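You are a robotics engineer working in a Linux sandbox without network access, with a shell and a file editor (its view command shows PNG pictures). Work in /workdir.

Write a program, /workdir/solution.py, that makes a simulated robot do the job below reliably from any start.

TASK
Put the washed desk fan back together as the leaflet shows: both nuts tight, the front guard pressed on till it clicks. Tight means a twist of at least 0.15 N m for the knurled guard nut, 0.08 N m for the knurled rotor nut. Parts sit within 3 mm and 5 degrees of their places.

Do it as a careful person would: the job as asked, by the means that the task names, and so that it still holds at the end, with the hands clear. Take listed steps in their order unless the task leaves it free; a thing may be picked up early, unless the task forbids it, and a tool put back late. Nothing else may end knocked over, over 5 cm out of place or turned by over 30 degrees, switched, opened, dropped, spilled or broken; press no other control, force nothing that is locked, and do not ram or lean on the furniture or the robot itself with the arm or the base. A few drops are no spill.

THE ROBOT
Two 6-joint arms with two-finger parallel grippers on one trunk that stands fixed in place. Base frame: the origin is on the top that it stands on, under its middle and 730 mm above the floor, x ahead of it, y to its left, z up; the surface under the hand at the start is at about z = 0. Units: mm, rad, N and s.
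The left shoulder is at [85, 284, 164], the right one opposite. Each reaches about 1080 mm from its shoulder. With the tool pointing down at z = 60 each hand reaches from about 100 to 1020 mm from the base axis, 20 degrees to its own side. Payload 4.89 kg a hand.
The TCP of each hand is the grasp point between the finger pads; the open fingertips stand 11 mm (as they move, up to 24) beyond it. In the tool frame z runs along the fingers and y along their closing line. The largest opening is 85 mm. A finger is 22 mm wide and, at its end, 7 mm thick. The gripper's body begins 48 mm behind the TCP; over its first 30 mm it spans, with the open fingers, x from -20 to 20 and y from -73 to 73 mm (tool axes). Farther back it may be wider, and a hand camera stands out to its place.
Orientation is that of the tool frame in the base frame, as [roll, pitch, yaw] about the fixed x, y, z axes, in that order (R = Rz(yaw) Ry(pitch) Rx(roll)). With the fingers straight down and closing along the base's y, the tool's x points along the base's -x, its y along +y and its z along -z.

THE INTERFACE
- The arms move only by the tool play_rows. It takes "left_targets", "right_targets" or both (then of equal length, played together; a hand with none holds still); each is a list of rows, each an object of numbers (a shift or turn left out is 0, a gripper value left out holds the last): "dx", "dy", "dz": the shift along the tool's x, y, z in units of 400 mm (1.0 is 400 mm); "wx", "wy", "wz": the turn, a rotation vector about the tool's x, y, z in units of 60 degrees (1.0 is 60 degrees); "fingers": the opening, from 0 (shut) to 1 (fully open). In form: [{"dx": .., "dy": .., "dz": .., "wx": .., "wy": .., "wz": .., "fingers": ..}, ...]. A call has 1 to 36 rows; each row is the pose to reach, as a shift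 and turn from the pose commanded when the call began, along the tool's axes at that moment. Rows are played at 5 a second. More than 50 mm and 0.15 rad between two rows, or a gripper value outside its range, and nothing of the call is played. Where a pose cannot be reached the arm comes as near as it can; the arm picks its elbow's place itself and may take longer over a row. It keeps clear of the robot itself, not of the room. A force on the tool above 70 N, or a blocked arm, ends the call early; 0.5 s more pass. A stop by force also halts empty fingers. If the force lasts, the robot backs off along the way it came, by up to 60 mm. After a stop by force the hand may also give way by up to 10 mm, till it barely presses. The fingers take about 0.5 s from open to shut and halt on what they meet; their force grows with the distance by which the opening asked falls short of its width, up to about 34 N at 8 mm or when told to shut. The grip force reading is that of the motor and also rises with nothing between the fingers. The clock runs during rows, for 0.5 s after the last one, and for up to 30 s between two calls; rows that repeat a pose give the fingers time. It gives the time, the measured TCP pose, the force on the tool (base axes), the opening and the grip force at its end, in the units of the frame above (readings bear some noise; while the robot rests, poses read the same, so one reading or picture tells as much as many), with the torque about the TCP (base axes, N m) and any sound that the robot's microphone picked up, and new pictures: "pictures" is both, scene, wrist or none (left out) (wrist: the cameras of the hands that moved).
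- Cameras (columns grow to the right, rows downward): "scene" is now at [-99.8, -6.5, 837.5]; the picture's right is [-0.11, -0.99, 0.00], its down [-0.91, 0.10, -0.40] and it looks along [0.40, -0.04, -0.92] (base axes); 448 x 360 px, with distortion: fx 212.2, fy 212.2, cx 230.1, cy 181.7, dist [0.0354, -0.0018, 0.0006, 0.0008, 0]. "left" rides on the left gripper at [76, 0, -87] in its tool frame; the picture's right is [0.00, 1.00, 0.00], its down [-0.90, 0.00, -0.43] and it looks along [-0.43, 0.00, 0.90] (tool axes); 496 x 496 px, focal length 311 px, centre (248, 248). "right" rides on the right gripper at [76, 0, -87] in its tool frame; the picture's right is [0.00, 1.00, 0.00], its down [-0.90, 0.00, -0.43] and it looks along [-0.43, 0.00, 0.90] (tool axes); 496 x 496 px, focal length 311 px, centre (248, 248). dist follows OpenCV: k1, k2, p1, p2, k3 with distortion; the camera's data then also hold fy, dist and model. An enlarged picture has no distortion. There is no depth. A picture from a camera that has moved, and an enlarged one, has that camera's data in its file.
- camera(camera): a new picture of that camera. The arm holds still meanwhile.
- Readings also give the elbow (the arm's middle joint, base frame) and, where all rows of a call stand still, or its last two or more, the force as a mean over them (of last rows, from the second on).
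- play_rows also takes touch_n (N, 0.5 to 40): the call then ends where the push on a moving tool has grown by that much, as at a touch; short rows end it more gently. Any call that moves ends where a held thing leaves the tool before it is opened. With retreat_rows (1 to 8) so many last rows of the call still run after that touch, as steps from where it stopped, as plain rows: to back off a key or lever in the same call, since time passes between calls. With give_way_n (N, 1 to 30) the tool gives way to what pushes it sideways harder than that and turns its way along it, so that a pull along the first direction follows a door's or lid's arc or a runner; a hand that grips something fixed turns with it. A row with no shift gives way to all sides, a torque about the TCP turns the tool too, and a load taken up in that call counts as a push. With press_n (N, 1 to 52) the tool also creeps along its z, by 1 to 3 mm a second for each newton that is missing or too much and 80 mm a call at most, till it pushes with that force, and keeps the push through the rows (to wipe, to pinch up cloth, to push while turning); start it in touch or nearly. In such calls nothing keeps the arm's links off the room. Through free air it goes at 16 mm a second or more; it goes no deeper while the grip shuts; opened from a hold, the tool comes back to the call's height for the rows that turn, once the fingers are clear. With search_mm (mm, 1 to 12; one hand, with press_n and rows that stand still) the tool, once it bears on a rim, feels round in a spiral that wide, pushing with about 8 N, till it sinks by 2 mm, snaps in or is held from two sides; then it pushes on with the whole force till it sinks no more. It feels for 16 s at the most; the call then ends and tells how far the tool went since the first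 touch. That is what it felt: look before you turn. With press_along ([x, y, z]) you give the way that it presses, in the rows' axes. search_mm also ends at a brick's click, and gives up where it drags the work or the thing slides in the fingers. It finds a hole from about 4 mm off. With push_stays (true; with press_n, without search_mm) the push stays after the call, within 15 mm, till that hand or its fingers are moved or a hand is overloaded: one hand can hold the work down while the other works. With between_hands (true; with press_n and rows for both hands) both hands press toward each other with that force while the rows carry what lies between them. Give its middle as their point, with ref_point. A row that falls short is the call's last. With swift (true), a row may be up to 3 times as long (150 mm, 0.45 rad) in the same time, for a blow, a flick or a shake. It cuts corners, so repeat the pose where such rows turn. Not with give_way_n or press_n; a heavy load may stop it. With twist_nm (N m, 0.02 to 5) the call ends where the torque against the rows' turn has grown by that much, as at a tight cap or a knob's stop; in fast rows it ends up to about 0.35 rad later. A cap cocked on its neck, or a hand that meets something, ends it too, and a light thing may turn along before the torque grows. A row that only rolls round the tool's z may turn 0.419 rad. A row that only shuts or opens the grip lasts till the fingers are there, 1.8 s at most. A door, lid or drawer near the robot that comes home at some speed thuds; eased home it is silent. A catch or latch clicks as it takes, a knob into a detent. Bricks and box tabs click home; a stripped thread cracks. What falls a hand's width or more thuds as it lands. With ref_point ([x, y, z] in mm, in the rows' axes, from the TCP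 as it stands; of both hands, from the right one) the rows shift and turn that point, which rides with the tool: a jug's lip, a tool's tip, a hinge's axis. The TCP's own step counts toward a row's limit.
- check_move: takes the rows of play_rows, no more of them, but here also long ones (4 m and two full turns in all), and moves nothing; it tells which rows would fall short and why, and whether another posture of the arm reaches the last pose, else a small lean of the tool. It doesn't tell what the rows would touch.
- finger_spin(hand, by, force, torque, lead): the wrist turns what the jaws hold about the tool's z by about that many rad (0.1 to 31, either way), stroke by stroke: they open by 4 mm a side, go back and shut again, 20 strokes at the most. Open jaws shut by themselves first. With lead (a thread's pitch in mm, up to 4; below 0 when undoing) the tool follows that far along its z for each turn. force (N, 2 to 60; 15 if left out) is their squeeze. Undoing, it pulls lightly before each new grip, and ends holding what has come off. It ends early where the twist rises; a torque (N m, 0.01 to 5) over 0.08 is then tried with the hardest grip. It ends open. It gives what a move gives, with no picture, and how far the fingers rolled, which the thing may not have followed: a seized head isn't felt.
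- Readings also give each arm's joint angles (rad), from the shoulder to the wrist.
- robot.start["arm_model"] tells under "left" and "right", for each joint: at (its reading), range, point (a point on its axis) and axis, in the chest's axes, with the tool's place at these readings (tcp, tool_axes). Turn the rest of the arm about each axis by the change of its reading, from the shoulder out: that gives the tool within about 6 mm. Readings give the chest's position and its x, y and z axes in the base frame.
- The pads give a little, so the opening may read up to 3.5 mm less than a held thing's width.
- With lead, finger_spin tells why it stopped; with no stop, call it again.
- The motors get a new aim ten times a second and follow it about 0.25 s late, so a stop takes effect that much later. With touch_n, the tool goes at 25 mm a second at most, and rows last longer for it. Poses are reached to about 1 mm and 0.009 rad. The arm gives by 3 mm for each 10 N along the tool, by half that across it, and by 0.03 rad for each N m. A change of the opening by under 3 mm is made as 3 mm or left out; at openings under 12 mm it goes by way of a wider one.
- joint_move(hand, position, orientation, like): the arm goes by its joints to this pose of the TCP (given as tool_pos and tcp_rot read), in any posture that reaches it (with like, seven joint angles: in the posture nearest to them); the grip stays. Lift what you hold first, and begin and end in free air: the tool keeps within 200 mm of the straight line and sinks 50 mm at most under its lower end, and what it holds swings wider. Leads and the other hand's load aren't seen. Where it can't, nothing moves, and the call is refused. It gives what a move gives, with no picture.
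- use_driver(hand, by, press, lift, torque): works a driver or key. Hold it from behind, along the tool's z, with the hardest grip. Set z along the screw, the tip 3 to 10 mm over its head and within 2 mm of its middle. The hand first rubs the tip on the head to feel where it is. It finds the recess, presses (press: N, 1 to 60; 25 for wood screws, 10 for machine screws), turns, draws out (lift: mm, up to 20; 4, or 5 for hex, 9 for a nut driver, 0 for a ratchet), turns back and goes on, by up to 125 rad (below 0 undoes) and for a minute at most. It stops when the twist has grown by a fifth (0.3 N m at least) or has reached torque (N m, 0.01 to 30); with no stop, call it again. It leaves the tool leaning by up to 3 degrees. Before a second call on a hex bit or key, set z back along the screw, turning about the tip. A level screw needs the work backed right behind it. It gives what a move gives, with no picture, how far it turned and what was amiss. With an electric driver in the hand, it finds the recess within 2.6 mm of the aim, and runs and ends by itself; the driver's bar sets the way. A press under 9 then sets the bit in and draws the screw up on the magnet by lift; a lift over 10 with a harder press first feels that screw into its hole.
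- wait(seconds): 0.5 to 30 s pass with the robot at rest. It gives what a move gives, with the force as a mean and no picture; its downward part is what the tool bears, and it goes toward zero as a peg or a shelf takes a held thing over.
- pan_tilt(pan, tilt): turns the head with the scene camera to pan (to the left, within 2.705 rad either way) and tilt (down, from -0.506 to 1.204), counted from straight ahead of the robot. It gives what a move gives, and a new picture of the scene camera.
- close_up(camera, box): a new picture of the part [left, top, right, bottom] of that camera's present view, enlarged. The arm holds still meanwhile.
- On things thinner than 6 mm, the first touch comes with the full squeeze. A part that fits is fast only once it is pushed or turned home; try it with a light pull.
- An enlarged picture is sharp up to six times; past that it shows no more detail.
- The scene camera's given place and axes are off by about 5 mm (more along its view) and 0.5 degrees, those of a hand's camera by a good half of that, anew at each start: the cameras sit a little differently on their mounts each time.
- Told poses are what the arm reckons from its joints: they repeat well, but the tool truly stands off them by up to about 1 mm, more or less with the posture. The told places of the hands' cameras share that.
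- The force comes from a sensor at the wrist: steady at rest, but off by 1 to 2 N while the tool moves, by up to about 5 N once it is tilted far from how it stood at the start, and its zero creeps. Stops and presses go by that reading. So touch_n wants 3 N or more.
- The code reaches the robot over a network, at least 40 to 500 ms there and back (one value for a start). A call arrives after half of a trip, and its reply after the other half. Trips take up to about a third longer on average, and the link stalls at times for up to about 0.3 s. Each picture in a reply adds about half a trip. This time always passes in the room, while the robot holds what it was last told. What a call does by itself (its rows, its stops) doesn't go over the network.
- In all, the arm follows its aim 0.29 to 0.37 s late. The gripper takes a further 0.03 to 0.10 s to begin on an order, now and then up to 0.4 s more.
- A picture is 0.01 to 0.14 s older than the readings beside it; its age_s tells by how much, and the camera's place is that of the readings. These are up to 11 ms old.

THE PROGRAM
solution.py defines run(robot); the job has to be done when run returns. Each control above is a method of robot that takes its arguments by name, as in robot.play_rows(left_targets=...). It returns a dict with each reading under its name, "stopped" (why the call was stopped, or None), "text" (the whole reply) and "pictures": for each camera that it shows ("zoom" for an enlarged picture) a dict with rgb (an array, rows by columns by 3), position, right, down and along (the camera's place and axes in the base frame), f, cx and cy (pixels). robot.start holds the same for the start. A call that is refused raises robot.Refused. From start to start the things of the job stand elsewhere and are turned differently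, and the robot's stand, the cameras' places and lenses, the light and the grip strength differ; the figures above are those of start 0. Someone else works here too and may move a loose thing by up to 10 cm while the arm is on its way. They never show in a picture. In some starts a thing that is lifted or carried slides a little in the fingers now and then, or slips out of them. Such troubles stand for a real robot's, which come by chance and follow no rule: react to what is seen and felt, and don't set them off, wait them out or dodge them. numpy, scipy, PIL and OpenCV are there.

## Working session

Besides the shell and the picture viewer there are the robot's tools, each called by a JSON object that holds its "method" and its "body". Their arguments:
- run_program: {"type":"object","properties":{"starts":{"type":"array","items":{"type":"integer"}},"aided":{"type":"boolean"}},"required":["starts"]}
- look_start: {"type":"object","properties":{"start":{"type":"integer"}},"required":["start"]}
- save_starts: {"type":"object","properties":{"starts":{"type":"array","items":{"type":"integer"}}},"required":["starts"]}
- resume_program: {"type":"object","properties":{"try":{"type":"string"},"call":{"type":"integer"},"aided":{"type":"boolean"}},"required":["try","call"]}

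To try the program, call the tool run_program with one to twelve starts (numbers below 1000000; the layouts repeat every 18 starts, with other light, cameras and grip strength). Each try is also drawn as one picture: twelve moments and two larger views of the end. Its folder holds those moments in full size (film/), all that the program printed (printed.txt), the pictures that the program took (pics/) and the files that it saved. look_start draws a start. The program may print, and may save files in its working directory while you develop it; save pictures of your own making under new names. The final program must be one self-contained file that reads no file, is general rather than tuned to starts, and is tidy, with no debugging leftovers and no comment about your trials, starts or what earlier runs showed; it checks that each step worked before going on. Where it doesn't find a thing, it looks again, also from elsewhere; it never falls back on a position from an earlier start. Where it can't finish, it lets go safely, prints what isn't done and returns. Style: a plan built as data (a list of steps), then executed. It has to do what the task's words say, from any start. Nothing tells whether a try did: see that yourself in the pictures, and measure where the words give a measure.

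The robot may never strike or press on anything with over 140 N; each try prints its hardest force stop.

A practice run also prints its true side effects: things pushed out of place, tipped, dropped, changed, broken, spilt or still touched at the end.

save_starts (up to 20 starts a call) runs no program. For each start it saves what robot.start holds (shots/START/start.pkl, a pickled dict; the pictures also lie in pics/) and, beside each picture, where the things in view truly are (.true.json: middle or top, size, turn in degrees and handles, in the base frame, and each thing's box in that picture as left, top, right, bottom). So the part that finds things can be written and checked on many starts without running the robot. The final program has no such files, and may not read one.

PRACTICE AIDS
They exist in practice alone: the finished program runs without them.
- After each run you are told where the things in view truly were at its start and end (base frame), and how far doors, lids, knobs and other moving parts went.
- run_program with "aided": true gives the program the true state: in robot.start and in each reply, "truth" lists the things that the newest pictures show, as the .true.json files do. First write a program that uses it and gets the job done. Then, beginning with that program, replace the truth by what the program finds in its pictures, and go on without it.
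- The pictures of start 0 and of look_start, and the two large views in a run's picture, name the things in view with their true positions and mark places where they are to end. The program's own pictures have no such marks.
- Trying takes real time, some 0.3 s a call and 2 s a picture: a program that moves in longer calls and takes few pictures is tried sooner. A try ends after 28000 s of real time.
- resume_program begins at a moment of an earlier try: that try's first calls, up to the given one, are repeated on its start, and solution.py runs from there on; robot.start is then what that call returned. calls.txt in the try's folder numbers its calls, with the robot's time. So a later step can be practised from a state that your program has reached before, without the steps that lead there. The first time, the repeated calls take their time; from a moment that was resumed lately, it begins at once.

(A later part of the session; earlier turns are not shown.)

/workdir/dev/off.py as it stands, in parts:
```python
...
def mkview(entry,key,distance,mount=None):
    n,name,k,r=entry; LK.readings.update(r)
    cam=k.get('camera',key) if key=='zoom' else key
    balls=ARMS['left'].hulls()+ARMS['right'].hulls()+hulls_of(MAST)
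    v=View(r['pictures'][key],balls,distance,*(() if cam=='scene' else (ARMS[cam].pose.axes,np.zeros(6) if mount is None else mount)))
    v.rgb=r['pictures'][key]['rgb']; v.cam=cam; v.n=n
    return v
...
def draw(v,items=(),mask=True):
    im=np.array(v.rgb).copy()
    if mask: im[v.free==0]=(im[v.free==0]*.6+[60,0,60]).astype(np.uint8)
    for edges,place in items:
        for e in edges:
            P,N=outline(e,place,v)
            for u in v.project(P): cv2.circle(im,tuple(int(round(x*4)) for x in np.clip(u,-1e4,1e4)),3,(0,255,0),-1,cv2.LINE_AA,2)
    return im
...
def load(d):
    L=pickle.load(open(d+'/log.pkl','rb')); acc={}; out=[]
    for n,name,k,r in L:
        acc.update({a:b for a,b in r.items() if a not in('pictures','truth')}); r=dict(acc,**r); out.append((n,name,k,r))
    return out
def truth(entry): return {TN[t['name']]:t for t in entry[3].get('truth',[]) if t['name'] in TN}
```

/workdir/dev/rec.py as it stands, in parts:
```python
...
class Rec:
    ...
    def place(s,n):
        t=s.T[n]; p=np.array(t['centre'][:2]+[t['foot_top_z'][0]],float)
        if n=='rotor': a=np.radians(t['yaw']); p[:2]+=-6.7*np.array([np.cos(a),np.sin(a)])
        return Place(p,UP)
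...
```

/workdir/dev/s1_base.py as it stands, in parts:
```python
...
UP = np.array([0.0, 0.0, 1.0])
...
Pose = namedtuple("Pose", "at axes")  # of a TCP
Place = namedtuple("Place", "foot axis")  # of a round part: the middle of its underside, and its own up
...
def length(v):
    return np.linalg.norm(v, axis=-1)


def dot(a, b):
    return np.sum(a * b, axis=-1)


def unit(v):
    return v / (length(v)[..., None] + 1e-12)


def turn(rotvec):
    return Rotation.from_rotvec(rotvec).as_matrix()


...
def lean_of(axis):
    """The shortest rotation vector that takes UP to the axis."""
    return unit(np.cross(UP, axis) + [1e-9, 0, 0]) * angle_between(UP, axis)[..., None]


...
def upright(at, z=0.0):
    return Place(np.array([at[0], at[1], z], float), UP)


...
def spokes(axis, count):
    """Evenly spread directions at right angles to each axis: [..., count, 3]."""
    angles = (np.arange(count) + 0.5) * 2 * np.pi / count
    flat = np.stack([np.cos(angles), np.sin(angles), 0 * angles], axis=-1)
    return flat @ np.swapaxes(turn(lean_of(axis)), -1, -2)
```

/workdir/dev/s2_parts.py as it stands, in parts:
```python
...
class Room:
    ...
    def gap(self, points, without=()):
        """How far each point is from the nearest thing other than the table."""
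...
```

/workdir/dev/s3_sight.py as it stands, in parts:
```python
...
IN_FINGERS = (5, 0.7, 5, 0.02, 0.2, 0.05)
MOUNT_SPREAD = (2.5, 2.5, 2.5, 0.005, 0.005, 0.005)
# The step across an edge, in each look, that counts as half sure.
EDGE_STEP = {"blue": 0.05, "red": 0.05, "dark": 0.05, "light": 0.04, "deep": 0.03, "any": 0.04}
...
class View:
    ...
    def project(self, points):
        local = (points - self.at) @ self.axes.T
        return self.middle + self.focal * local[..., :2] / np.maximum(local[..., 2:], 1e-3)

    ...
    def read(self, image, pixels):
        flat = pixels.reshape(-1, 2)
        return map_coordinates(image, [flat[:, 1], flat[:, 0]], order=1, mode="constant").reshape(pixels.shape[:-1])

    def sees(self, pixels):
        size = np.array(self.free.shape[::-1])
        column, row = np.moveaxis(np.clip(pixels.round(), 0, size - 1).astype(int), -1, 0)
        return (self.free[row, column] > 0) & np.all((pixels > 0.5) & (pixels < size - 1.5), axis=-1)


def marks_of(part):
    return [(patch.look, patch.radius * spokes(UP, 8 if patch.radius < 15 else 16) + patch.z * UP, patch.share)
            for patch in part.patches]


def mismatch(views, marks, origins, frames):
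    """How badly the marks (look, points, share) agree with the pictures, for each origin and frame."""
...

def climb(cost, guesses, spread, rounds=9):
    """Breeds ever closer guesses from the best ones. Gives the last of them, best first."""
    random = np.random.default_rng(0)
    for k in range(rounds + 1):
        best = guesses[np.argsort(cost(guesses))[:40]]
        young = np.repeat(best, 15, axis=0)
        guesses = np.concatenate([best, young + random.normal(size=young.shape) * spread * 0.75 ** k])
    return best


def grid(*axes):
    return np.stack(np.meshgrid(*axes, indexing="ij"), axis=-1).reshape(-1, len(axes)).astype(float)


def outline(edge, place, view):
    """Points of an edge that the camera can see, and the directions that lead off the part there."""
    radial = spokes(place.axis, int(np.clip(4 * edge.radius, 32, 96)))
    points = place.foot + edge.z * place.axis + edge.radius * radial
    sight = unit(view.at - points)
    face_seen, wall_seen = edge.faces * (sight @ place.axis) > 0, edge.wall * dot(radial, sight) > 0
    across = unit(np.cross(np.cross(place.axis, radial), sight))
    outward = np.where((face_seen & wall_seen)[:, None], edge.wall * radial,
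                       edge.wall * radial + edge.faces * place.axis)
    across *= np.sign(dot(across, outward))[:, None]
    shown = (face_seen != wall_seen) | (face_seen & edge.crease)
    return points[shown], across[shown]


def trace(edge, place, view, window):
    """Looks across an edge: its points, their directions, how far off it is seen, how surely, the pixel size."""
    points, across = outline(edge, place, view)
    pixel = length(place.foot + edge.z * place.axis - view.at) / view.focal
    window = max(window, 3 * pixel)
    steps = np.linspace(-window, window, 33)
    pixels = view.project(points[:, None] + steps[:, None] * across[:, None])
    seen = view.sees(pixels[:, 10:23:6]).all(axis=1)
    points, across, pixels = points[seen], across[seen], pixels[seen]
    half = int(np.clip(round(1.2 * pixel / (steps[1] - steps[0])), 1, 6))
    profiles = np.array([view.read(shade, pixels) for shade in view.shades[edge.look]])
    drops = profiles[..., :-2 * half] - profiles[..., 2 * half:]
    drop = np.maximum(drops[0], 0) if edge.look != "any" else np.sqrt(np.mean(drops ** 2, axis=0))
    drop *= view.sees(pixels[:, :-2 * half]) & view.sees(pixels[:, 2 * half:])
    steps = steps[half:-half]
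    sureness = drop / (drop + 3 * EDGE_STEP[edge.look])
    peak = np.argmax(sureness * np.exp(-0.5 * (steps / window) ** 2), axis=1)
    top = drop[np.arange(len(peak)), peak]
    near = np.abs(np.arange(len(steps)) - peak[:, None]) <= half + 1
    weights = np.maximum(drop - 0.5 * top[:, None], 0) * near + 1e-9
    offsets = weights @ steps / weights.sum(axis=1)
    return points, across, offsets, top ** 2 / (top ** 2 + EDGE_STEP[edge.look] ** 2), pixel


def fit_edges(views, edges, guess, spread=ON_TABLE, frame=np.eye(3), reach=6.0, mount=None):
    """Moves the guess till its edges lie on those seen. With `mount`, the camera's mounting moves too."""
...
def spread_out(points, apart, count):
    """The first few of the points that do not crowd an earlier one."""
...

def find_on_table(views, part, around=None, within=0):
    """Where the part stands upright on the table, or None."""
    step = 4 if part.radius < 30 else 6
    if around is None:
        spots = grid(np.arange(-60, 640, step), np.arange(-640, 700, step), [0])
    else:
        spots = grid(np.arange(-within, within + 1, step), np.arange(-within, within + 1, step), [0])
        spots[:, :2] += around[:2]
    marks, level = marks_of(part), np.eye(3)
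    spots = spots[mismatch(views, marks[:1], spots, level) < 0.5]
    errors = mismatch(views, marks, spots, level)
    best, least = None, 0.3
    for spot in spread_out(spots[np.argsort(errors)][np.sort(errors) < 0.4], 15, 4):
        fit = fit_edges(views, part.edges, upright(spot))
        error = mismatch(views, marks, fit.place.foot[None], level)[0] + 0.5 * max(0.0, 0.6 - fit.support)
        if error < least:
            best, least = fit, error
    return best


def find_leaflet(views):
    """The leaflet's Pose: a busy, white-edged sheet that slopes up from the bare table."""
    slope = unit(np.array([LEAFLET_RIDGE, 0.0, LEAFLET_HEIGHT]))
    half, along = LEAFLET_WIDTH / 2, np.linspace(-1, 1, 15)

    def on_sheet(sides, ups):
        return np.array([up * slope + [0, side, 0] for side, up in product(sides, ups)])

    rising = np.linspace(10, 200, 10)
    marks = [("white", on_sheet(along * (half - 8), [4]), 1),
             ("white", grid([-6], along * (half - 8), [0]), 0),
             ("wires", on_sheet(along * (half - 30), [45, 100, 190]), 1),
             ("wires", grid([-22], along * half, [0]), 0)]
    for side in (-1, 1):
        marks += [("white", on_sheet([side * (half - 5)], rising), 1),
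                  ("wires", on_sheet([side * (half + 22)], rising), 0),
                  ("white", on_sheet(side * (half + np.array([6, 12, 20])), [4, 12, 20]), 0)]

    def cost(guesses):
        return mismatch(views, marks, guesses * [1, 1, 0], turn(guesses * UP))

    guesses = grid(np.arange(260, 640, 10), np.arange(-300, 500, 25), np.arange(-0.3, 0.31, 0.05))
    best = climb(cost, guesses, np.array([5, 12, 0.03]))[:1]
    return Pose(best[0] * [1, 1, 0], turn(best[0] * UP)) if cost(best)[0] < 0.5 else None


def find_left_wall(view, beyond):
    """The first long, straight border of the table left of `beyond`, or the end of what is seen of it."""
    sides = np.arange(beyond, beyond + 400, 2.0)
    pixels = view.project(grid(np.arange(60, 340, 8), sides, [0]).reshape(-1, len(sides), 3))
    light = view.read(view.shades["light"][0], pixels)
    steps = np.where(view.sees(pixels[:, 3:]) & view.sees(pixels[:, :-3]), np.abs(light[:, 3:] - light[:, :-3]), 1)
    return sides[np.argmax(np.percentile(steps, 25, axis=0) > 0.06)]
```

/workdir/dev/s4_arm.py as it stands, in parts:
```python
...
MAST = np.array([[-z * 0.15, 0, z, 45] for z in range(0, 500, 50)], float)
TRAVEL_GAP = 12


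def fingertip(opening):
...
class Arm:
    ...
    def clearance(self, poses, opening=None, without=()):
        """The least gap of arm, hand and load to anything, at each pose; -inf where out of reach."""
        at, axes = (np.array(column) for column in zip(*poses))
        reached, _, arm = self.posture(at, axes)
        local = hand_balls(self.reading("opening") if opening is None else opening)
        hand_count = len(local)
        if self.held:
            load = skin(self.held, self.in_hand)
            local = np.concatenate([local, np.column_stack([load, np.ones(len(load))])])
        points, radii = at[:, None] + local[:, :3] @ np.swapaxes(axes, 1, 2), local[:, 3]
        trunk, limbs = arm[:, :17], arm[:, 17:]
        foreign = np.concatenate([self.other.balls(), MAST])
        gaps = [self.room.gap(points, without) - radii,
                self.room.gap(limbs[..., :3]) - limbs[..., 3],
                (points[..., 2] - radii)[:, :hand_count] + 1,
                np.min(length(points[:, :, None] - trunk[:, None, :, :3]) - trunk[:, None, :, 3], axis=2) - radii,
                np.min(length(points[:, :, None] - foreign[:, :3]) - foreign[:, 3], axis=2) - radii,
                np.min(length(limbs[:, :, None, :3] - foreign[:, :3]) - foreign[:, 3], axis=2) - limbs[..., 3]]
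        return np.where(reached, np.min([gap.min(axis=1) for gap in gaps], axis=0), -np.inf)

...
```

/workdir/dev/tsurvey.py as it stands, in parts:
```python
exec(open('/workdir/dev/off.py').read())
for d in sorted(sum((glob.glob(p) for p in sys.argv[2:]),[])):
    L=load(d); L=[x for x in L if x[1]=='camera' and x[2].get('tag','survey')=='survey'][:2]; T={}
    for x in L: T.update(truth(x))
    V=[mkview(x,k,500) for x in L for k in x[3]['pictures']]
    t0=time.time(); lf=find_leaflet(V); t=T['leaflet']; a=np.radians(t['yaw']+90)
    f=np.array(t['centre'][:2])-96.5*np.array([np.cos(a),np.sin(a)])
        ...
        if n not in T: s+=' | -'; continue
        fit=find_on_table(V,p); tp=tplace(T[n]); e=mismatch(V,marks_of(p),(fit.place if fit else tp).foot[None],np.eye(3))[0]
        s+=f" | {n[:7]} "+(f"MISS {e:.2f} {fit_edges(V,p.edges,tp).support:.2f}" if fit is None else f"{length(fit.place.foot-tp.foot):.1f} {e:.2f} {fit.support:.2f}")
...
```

View /workdir/pics/a.png

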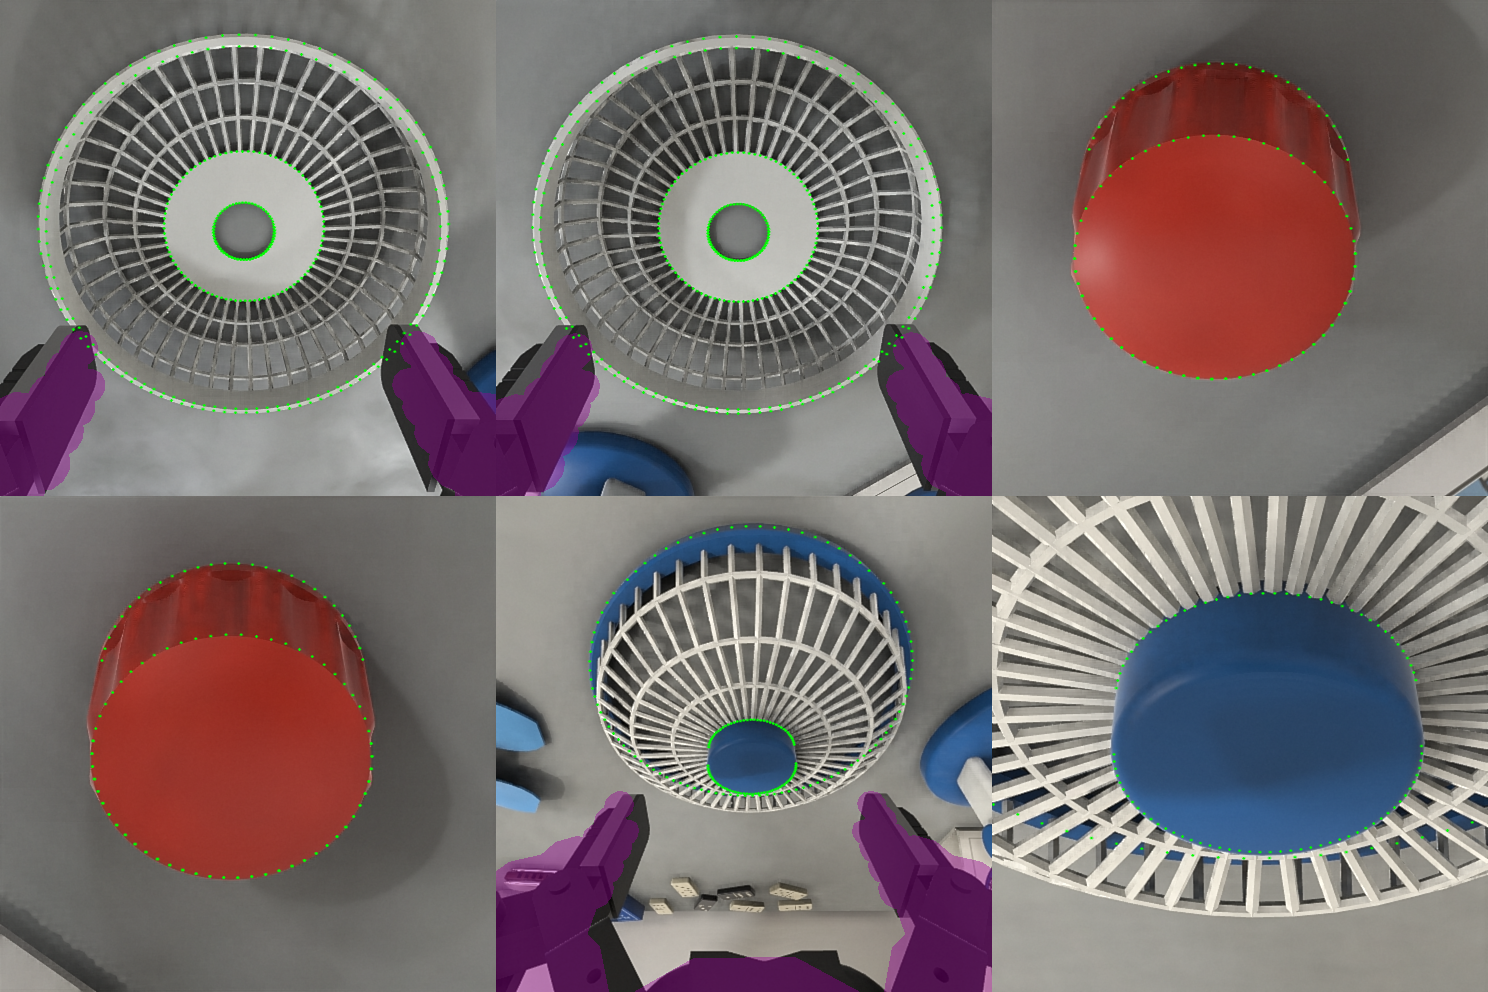

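```bash
cd /workdir; python3 - <<'E'
s=open('dev/s3_sight.py').read()
def rep(a,b):
    global s
    assert a in s,a
    s=s.replace(a,b)
def between(a,b,new):
    global s
    i=s.index(a); j=s.index(b,i); s=s[:i]+new+s[j:]
between('def outline(','def trace(','''def outline(edge, place, view, count):
    """Points round an edge, the directions that lead off the part there, and which of them show."""
    foot, axis = place.foot[..., None, :], place.axis[..., None, :]
    radial = spokes(place.axis, count)
    points = foot + edge.z * axis + edge.radius * radial
    sight = unit(view.at - points)
    face_seen, wall_seen = edge.faces * dot(axis, sight) > 0, edge.wall * dot(radial, sight) > 0
    across = unit(np.cross(np.cross(axis, radial), sight))
    outward = edge.wall * radial + edge.faces * axis * ~(face_seen & wall_seen)[..., None]
    across *= np.sign(dot(across, outward))[..., None]
    return points, across, (face_seen != wall_seen) | (face_seen & edge.crease)


def step_down(edge, inside, outside):
    """How much the edge's look falls from the part's side to the other."""
    drops = np.asarray(inside) - np.asarray(outside)
    return np.sqrt(np.mean(drops ** 2, axis=0)) if edge.look == "any" else np.maximum(drops[0], 0)


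def contrast(views, edges, places, straddle=1.5):
    """How plainly the edges show, from 0 to 1, for each of many places."""
    total = count = 0
    for view, edge in product(views, edges):
        points, across, shown = outline(edge, places, view, 20)
        aside = across * np.maximum(straddle, 1.2 * length(points - view.at) / view.focal)[..., None]
        inner, outer = view.project(points - aside), view.project(points + aside)
        shown &= view.sees(inner) & view.sees(outer)
        drop = step_down(edge, *([view.read(shade, pixels) for shade in view.shades[edge.look]]
                                 for pixels in (inner, outer)))
        total = total + np.sum(shown * drop / (drop + 2 * EDGE_STEP[edge.look]), axis=-1)
        count = count + shown.sum(axis=-1)
    return total / np.maximum(count, 12)


''')
rep('''    points, across = outline(edge, place, view)
''','''    points, across, shown = outline(edge, place, view, int(np.clip(4 * edge.radius, 32, 96)))
''')
rep("seen = view.sees(pixels[:, 10:23:6]).all(axis=1)","seen = shown & view.sees(pixels[:, 10:23:6]).all(axis=1)")
rep('''    drops = profiles[..., :-2 * half] - profiles[..., 2 * half:]
    drop = np.maximum(drops[0], 0) if edge.look != "any" else np.sqrt(np.mean(drops ** 2, axis=0))
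''','''    drop = step_down(edge, profiles[..., :-2 * half], profiles[..., 2 * half:])
''')
rep('''def climb(cost, guesses, spread, rounds=9):''','''def climb(cost, guesses, spread, rounds=9, kept=40):''')
rep('''[:40]]
        young = np.repeat(best, 15, axis=0)''','''[:kept]]
        young = np.repeat(best, 12, axis=0)''')
between('def find_on_table(','def find_leaflet(','''def misfit(views, part, places):
    """How badly the part at each of many places agrees with the pictures, by patches and edges."""
    return (mismatch(views, marks_of(part), places.foot, turn(lean_of(places.axis)))
            + 0.5 * (1 - contrast(views, part.edges, places)))


def find_upright(views, part, around=None, within=0):
    """The Fit of the part standing upright on the table, anywhere or near a point; or None."""
    step = 4 if part.radius < 30 else 6
    if around is None:
        spots = grid(np.arange(-60, 640, step), np.arange(-640, 700, step), [0])
    else:
        spots = grid(*[np.arange(-within, within + 1, step) + value for value in around[:2]], [0])
    marks = marks_of(part)
    spots = spots[mismatch(views, marks[:1], spots, np.eye(3)) < 0.5]
    errors = mismatch(views, marks, spots, np.eye(3))

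    def cost(feet):
        return misfit(views, part, Place(feet, UP + 0 * feet))

    best, least = None, 0.6
    for spot in spread_out(spots[np.argsort(errors)][np.sort(errors) < 0.4], 25, 3):
        nearby = spot + grid(np.arange(-12, 13, 2), np.arange(-12, 13, 2), [0])
        fit = fit_edges(views, part.edges, upright(climb(cost, nearby, np.array([1, 1, 0]), 3, 5)[0]), reach=2.5)
        error = cost(fit.place.foot[None])[0]
        if error < least and fit.support > LEAST_SUPPORT:
            best, least = fit, error
    return best


''')
rep('''def find_leaflet(views):
    """The leaflet's Pose: a busy, white-edged sheet that slopes up from the bare table."""''','''def find_leaflet(overview, views):
    """The Pose of the leaflet, a busy, white-edged sheet that slopes up from the bare table; or None.

    The head's overview shows all of it; the hands' views then tell its place more truly.
    """''')
between('''    def cost(guesses):
        return mismatch(views, marks, guesses''','def find_left_wall','''    def cost(guesses, pictures):
        return mismatch(pictures, marks, guesses * [1, 1, 0], turn(guesses * UP))

    spread = np.array([5, 12, 0.03])
    guesses = grid(np.arange(260, 640, 10), np.arange(-300, 500, 25), np.arange(-0.3, 0.31, 0.05))
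    rough = climb(lambda some: cost(some, [overview]), guesses, spread)[:1]
    if cost(rough, [overview])[0] > 0.55:
        return None
    best = climb(lambda some: cost(some, views) + 0.01 * length((some - rough) / [20, 10, 0.03]) ** 2,
                 rough + grid(np.arange(-30, 31, 2), [0], [0]), spread / 2)[0]
    return Pose(best * [1, 1, 0], turn(best * UP))


''')
rep('''MOUNT_SPREAD =''','''LEAST_SUPPORT = 0.35
MOUNT_SPREAD =''')
open('dev/s3_sight.py','w').write(s)

s=open('dev/off.py').read()
rep("P,N=outline(e,place,v)\n","P,N,sh=outline(e,place,v,int(np.clip(4*e.radius,32,96))); P=P[sh]\n")
open('dev/off.py','w').write(s)
s=open('dev/tsurvey.py').read()
rep("L=load(d); L=","L=load(d); Z=[mkview(x,'zoom',900) for x in L if x[1]=='close_up' and x[2]['camera']=='scene'][:1]; T0=truth([x for x in L if x[1]=='close_up' and x[2]['camera']=='scene'][0]); L=")
rep("T={}","T=dict(T0)")
rep("find_leaflet(V)","find_leaflet(Z[0],V)")
rep("find_on_table","find_upright")
rep("e=mismatch(V,marks_of(p),(fit.place if fit else tp).foot[None],np.eye(3))[0]","e=misfit(V,p,Place((fit.place if fit else tp).foot[None],UP[None]))[0]")
open('dev/tsurvey.py','w').write(s)

s=open('dev/s4_arm.py').read()
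rep('''        """The least gap of arm, hand and load to anything, at each pose; -inf where out of reach."""''','''        """The least gap of arm, hand and load to anything, at each pose; -inf where out of reach.

        The finger pads and the load may touch the parts named in `without`.
        """''')
rep('''        gaps = [self.room.gap(points, without) - radii,
''','''        gaps = [self.room.gap(points, without) - radii,
                self.room.gap(points[:, PAD_BALLS:hand_count]) - radii[PAD_BALLS:hand_count],
''')
rep("TRAVEL_GAP = 12\n","TRAVEL_GAP = 12\nPAD_BALLS, TRUNK_BALLS = 16, 17  # so many of the first balls of a hand are its pads; of an arm, its trunk\n")
rep("arm[:, :17], arm[:, 17:]","arm[:, :TRUNK_BALLS], arm[:, TRUNK_BALLS:]")
open('dev/s4_arm.py','w').write(s)
E
python3 dev/tsurvey.py 022_start35 'runs/01[56]*'
```

```text
18 leaf [ 1. -6.] 1.8 wall 626.0 | stand 4.7 0.25 0.70 | back gu 3.0 0.09 0.93 | guard n 2.1 0.23 0.79 | rotor 3.5 0.21 0.84 | rotor n 2.4 0.12 0.98 | front g 5.0 0.22 0.70 2.7s
19 leaf [4. 0.] 0.1 wall 670.0 | stand 2.0 0.20 0.70 | back gu 2.2 0.13 0.94 | guard n 2.1 0.20 0.82 | rotor 2.7 0.22 0.82 | rotor n 1.7 0.12 0.97 | front g 1.8 0.22 0.60 2.7s
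20 leaf [ 6. -7.] 1.5 wall 626.0 | stand 0.5 0.26 0.77 | back gu 1.0 0.10 0.93 | guard n 1.5 0.21 0.79 | rotor 0.8 0.18 0.83 | rotor n 1.3 0.12 0.97 | front g 0.7 0.23 0.72 2.7s
21 leaf [7. 2.] -0.8 wall 574.0 | stand 1.3 0.48 0.45 | back gu 2.2 0.09 0.97 | guard n 4.2 0.23 0.78 | rotor 2.4 0.19 0.80 | rotor n 2.7 0.12 0.97 | front g 2.1 0.21 0.73 2.5s
22 leaf [ 6. -1.] -2.3 wall 520.0 | stand 2.3 0.23 0.59 | back gu 3.9 0.22 0.73 | guard n 5.4 0.28 0.68 | rotor 1.6 0.15 0.80 | rotor n 3.9 0.14 0.96 | front g 1.6 0.19 0.82 2.5s
23 leaf [-1. -5.] -0.3 wall 670.0 | stand 4.3 0.56 0.89 | back gu 3.2 0.13 0.90 | guard n 3.6 0.26 0.74 | rotor 3.4 0.25 0.66 | rotor n 2.7 0.13 0.97 | front g 4.8 0.16 0.85 2.4s
24 leaf [-1. -3.] -0.3 wall 522.0 | stand 3.2 0.29 0.62 | back gu 2.8 0.16 0.96 | guard n 3.4 0.29 0.65 | rotor 5.1 0.20 0.85 | rotor n 3.6 0.12 0.97 | front g 3.3 0.23 0.59 2.6s
25 leaf [1. 0.] 0.2 wall 670.0 | stand 4.0 0.27 0.64 | back gu 2.8 0.12 0.95 | guard n 2.7 0.22 0.81 | rotor 3.8 0.24 0.80 | rotor n 1.7 0.12 0.97 | front g 6.0 0.23 0.63 2.6s
26 leaf [ 4. -3.] 1.4 wall 672.0 | stand 0.1 0.20 0.67 | back gu 1.0 0.12 0.88 | guard n 1.4 0.24 0.76 | rotor 2.5 0.25 0.69 | rotor n 1.1 0.12 0.97 | front g 6.3 0.23 0.59 2.7s
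27 leaf [10.  3.] -0.1 wall 580.0 | stand 1.2 0.28 0.89 | back gu 1.2 0.12 0.98 | guard n 1.1 0.25 0.71 | rotor 1.5 0.16 0.79 | rotor n 2.1 0.12 0.96 | front g 1.5 0.16 0.87 2.6s
28 leaf [ 2. -1.] -0.5 wall 574.0 | stand 4.0 0.48 0.87 | back gu 3.7 0.12 0.97 | guard n 3.5 0.32 0.74 | rotor 1.2 0.18 0.82 | rotor n 2.9 0.12 0.97 | front g 1.0 0.19 0.78 2.7s
29 leaf [ 5. -7.] 1.6 wall 624.0 | stand 5.2 0.22 0.58 | back gu 5.2 0.13 0.94 | guard n 4.6 0.33 0.76 | rotor 4.1 0.22 0.79 | rotor n 3.7 0.13 0.97 | front g 4.8 0.21 0.72 2.7s
30 leaf [2. 0.] -0.7 wall 630.0 | stand 1.1 0.24 0.73 | back gu 0.3 0.11 0.96 | guard n 0.7 0.31 0.64 | rotor 1.5 0.24 0.77 | rotor n 1.1 0.12 0.97 | front g 1.0 0.23 0.74 2.5s
31 leaf [ 3. -6.] 1.7 wall 622.0 | stand 1.3 0.24 0.67 | back gu 3.7 0.11 0.96 | guard n 4.1 0.26 0.75 | rotor 4.0 0.20 0.78 | rotor n 5.0 0.12 0.97 | front g 4.2 0.21 0.74 2.5s
32 leaf [ 2. -3.] 1.2 wall 670.0 | stand 4.4 0.39 0.63 | back gu 2.9 0.16 0.88 | guard n 2.7 0.23 0.79 | rotor 8.2 0.21 0.71 | rotor n 3.4 0.13 0.97 | front g 7.5 0.20 0.72 2.7s
33 leaf [ 4. -8.] 2.2 wall 578.0 | stand 0.7 0.42 0.64 | back gu 3.1 0.17 0.90 | guard n 3.1 0.24 0.75 | rotor 3.1 0.13 0.89 | rotor n 3.3 0.13 0.96 | front g 2.3 0.21 0.85 2.5s
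34 leaf [ 4. -7.] 2.0 wall 574.0 | stand 1.1 0.41 0.69 | back gu 3.0 0.12 0.92 | guard n 1.9 0.26 0.69 | rotor 1.2 0.18 0.78 | rotor n 2.8 0.12 0.97 | front g 1.7 0.21 0.75 2.5s
35 leaf [ 2. -0.] 1.1 wall 576.0 | stand 3.0 0.29 0.86 | back gu 3.7 0.14 0.85 | guard n 4.5 0.29 0.64 | rotor 1.9 0.21 0.85 | rotor n 4.1 0.14 0.96 | front g 0.7 0.19 0.77 2.4s
```

```bash
cd /workdir && cat mk.sh && cat dev/s1_base.py dev/s2_parts.py
```

```text
#!/bin/bash
cd /workdir; cat "$@" > solution.py; python3 -m py_compile solution.py
"""Puts the washed desk fan back together: back guard, guard nut, rotor, rotor nut, front guard.

Units are mm, rad, N and N m. Places are in the robot's base frame unless a name says otherwise.
"""
from collections import namedtuple
from itertools import product

import cv2
import numpy as np
from scipy.ndimage import map_coordinates
from scipy.spatial.transform import Rotation

UP = np.array([0.0, 0.0, 1.0])
TOOL_DOWN = np.diag([-1.0, 1.0, -1.0])

Pose = namedtuple("Pose", "at axes")  # of a TCP
Place = namedtuple("Place", "foot axis")  # of a round part: the middle of its underside, and its own up


class Trouble(Exception):
    """Something did not go as meant; the step is taken up again from what is then seen."""


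def length(v):
    return np.linalg.norm(v, axis=-1)


def dot(a, b):
    return np.sum(a * b, axis=-1)


def unit(v):
    return v / (length(v)[..., None] + 1e-12)


def turn(rotvec):
    return Rotation.from_rotvec(rotvec).as_matrix()


def turn_between(first, second):
    """The rotation vector, in the first axes, that leads to the second."""
    return Rotation.from_matrix(first.T @ second).as_rotvec()


def angle_between(a, b):
    return np.arccos(np.clip(dot(a, b), -1, 1))


def lean_of(axis):
    """The shortest rotation vector that takes UP to the axis."""
    return unit(np.cross(UP, axis) + [1e-9, 0, 0]) * angle_between(UP, axis)[..., None]


def tool_axes(yaw, lean=0.0, axis=UP):
    """A tool that points against the axis, turned about it, then leaned about its closing line."""
    return turn(lean_of(axis)) @ turn(UP * yaw) @ TOOL_DOWN @ turn([0, lean, 0])


def upright(at, z=0.0):
    return Place(np.array([at[0], at[1], z], float), UP)


def shifted(pose, by):
    return Pose(pose.at + by, pose.axes)


def backed_off(pose, by):
    return shifted(pose, -by * pose.axes[:, 2])


def into_tool(pose, place):
    return Place((place.foot - pose.at) @ pose.axes, place.axis @ pose.axes)


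def out_of_tool(pose, place):
    return Place(pose.at + pose.axes @ place.foot, pose.axes @ place.axis)


def spokes(axis, count):
    """Evenly spread directions at right angles to each axis: [..., count, 3]."""
    angles = (np.arange(count) + 0.5) * 2 * np.pi / count
    flat = np.stack([np.cos(angles), np.sin(angles), 0 * angles], axis=-1)
    return flat @ np.swapaxes(turn(lean_of(axis)), -1, -2)


# --------------------------------------------------------------------------------------------
# The parts. All are round, so each is told by radii and by heights over its own underside.
# --------------------------------------------------------------------------------------------

# A ring of material.
Ring = namedtuple("Ring", "inner outer low high")
# A circle along which about this share of the picture has this look.
Patch = namedtuple("Patch", "look radius z share")
# A circular edge. "faces" is +1 for an upper edge and -1 for a lower one, "wall" is +1 on an outer
# wall and -1 in a hole. The look is stronger on the part's side. A crease shows all round.
Edge = namedtuple("Edge", "look radius z faces wall crease", defaults=(1, False))
# The fingers close on a wall of this width, this far from the axis, between these two heights.
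Grip = namedtuple("Grip", "width opening offset low high")
# "seat" is the height of the underside on the finished fan, "entry" where it first meets its guide.
Part = namedtuple("Part", "name radius height solid patches edges grip seat entry")

STAND = Part(
    "stand", 66, 165,
    solid=[Ring(0, 66, 0, 15), Ring(0, 56, 0, 100), Ring(0, 15, 100, 121), Ring(0, 5, 121, 165)],
    patches=[Patch("blue", 57, 12, 0.7), Patch("blue", 76, 0, 0), Patch("white", 27, 105, 0.9),
             Patch("blue", 27, 105, 0)],
    edges=[Edge("blue", 64.1, 2.6, -1), Edge("blue", 64.4, 12.3, 1), Edge("light", 37.8, 104.3, 1),
           Edge("any", 15, 118.8, 1, crease=True), Edge("any", 7.5, 120.1, -1),
           Edge("any", 7.5, 127.3, 1, crease=True), Edge("any", 4.05, 153.8, -1),
           Edge("any", 3.05, 165, 1, crease=True)],
    grip=None, seat=0, entry=0)
BACK_GUARD = Part(
    "back guard", 86, 40,
    solid=[Ring(16, 44, 0, 3), Ring(44, 62, 0, 12), Ring(62, 78, 6, 26), Ring(78, 86, 16, 40)],
    patches=[Patch("wires", 58, 10, 1), Patch("wires", 72, 20, 1), Patch("wires", 102, 20, 0),
             Patch("white", 29, 3, 0.9), Patch("blue", 10, 3, 0), Patch("blue", 58, 10, 0)],
    edges=[Edge("light", 85.25, 39.6, 1, crease=True), Edge("light", 81.8, 40.4, 1, -1, crease=True),
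           Edge("light", 40.05, 3.4, 1, crease=True), Edge("light", 15.35, 3.3, 1, -1, crease=True)],
    grip=Grip(3, 24, 84, 27, 40), seat=105, entry=121)
GUARD_NUT = Part(
    "guard nut", 24, 13,
    solid=[Ring(14, 24, 0, 13)],
    patches=[Patch("dark", 19, 12, 1), Patch("dark", 35, 5, 0), Patch("blue", 19, 12, 0)],
    edges=[Edge("dark", 23.6, -0.6, -1), Edge("dark", 23.3, 12.9, 1), Edge("dark", 16, -0.6, -1, -1)],
    grip=Grip(47, 62, 0, 2.5, 13), seat=108, entry=121)
ROTOR = Part(
    "rotor", 70, 26,
    solid=[Ring(4, 18, 0, 26), Ring(18, 70, 0, 18)],
    patches=[Patch("navy", 11, 26, 1), Patch("blue", 32, 10, 0.7), Patch("blue", 52, 10, 0.6),
             Patch("navy", 52, 10, 0), Patch("blue", 80, 10, 0)],
    edges=[Edge("deep", 17.95, 24.2, 1), Edge("any", 18.05, 24.25, 1, crease=True),
           Edge("any", 16.6, 26, 1, crease=True), Edge("any", 4.33, 25.8, 1, -1, crease=True),
           Edge("deep", 17.5, -0.9, -1)],
    grip=Grip(36, 50, 0, 18, 26), seat=127, entry=165)
ROTOR_NUT = Part(
    "rotor nut", 16, 20,
    solid=[Ring(0, 16, 0, 20)],
    patches=[Patch("red", 8, 14, 1), Patch("red", 28, 8, 0)],
    edges=[Edge("red", 15.8, -0.45, -1), Edge("red", 15.1, 17.3, 1), Edge("any", 15.05, 17.35, 1, crease=True)],
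    grip=Grip(32, 48, 0, 5, 20), seat=153, entry=165)
FRONT_GUARD = Part(
    "front guard", 90, 59,
    solid=[Ring(0, 22, 40, 59), Ring(22, 60, 36, 45), Ring(60, 80, 20, 42), Ring(80, 90, 0, 28)],
    patches=[Patch("blue", 12, 59, 1), Patch("wires", 45, 44, 1), Patch("wires", 68, 38, 1),
             Patch("blue", 38, 44, 0), Patch("wires", 108, 10, 0)],
    edges=[Edge("blue", 21.45, 55.6, 1), Edge("blue", 22.05, 44.75, -1), Edge("blue", 89.7, 9, 1),
           Edge("blue", 89.2, 1, -1)],
    grip=Grip(43, 56, 0, 46.5, 59), seat=138, entry=145)
PARTS = {part.name: part for part in (STAND, BACK_GUARD, GUARD_NUT, ROTOR, ROTOR_NUT, FRONT_GUARD)}

# The leaflet stands like a tent: its width, its height, and how far its ridge and its back lie
# behind its front foot.
LEAFLET_WIDTH, LEAFLET_HEIGHT, LEAFLET_RIDGE, LEAFLET_DEPTH = 420, 265, 133, 193


def skin(part, place):
    """Points on the corners of a part's rings."""
    corners = {(ring.outer, z) for ring in part.solid for z in (ring.low, ring.high)}
    return np.concatenate([place.foot + z * place.axis + r * spokes(place.axis, max(8, int(r / 2.6)))
                           for r, z in sorted(corners)])


def gap_to_part(points, part, place):
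    offset = points - place.foot
    z = offset @ place.axis
    r = np.sqrt(np.maximum(dot(offset, offset) - z * z, 0))
    return np.min([np.hypot(np.maximum(np.maximum(ring.inner - r, r - ring.outer), 0),
                            np.maximum(np.maximum(ring.low - z, z - ring.high), 0))
                   for ring in part.solid], axis=0)


class Room:
    """What is known of the table and the things on it."""

    def __init__(self):
        self.places = {}
        self.leaflet = None  # Pose of the middle of its front foot; x points to its back
        self.left_wall = np.inf

    def gap(self, points, without=()):
        """How far each point is from the nearest thing other than the table."""
        gaps = [self.left_wall - points[..., 1]]
        gaps += [gap_to_part(points, PARTS[name], place)
                 for name, place in self.places.items() if name not in without]
        if self.leaflet is not None:
            back, side, z = np.moveaxis((points - self.leaflet.at) @ self.leaflet.axes, -1, 0)
            rear = LEAFLET_DEPTH - LEAFLET_RIDGE
            gaps.append(np.max([
                (z * LEAFLET_RIDGE - back * LEAFLET_HEIGHT) / np.hypot(LEAFLET_RIDGE, LEAFLET_HEIGHT),
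                (z * rear + (back - LEAFLET_DEPTH) * LEAFLET_HEIGHT) / np.hypot(rear, LEAFLET_HEIGHT),
                np.abs(side) - LEAFLET_WIDTH / 2, z - LEAFLET_HEIGHT], axis=0))
            gaps.append(self.leaflet.at[0] + LEAFLET_DEPTH - points[..., 0])
        return np.min(gaps, axis=0)
```

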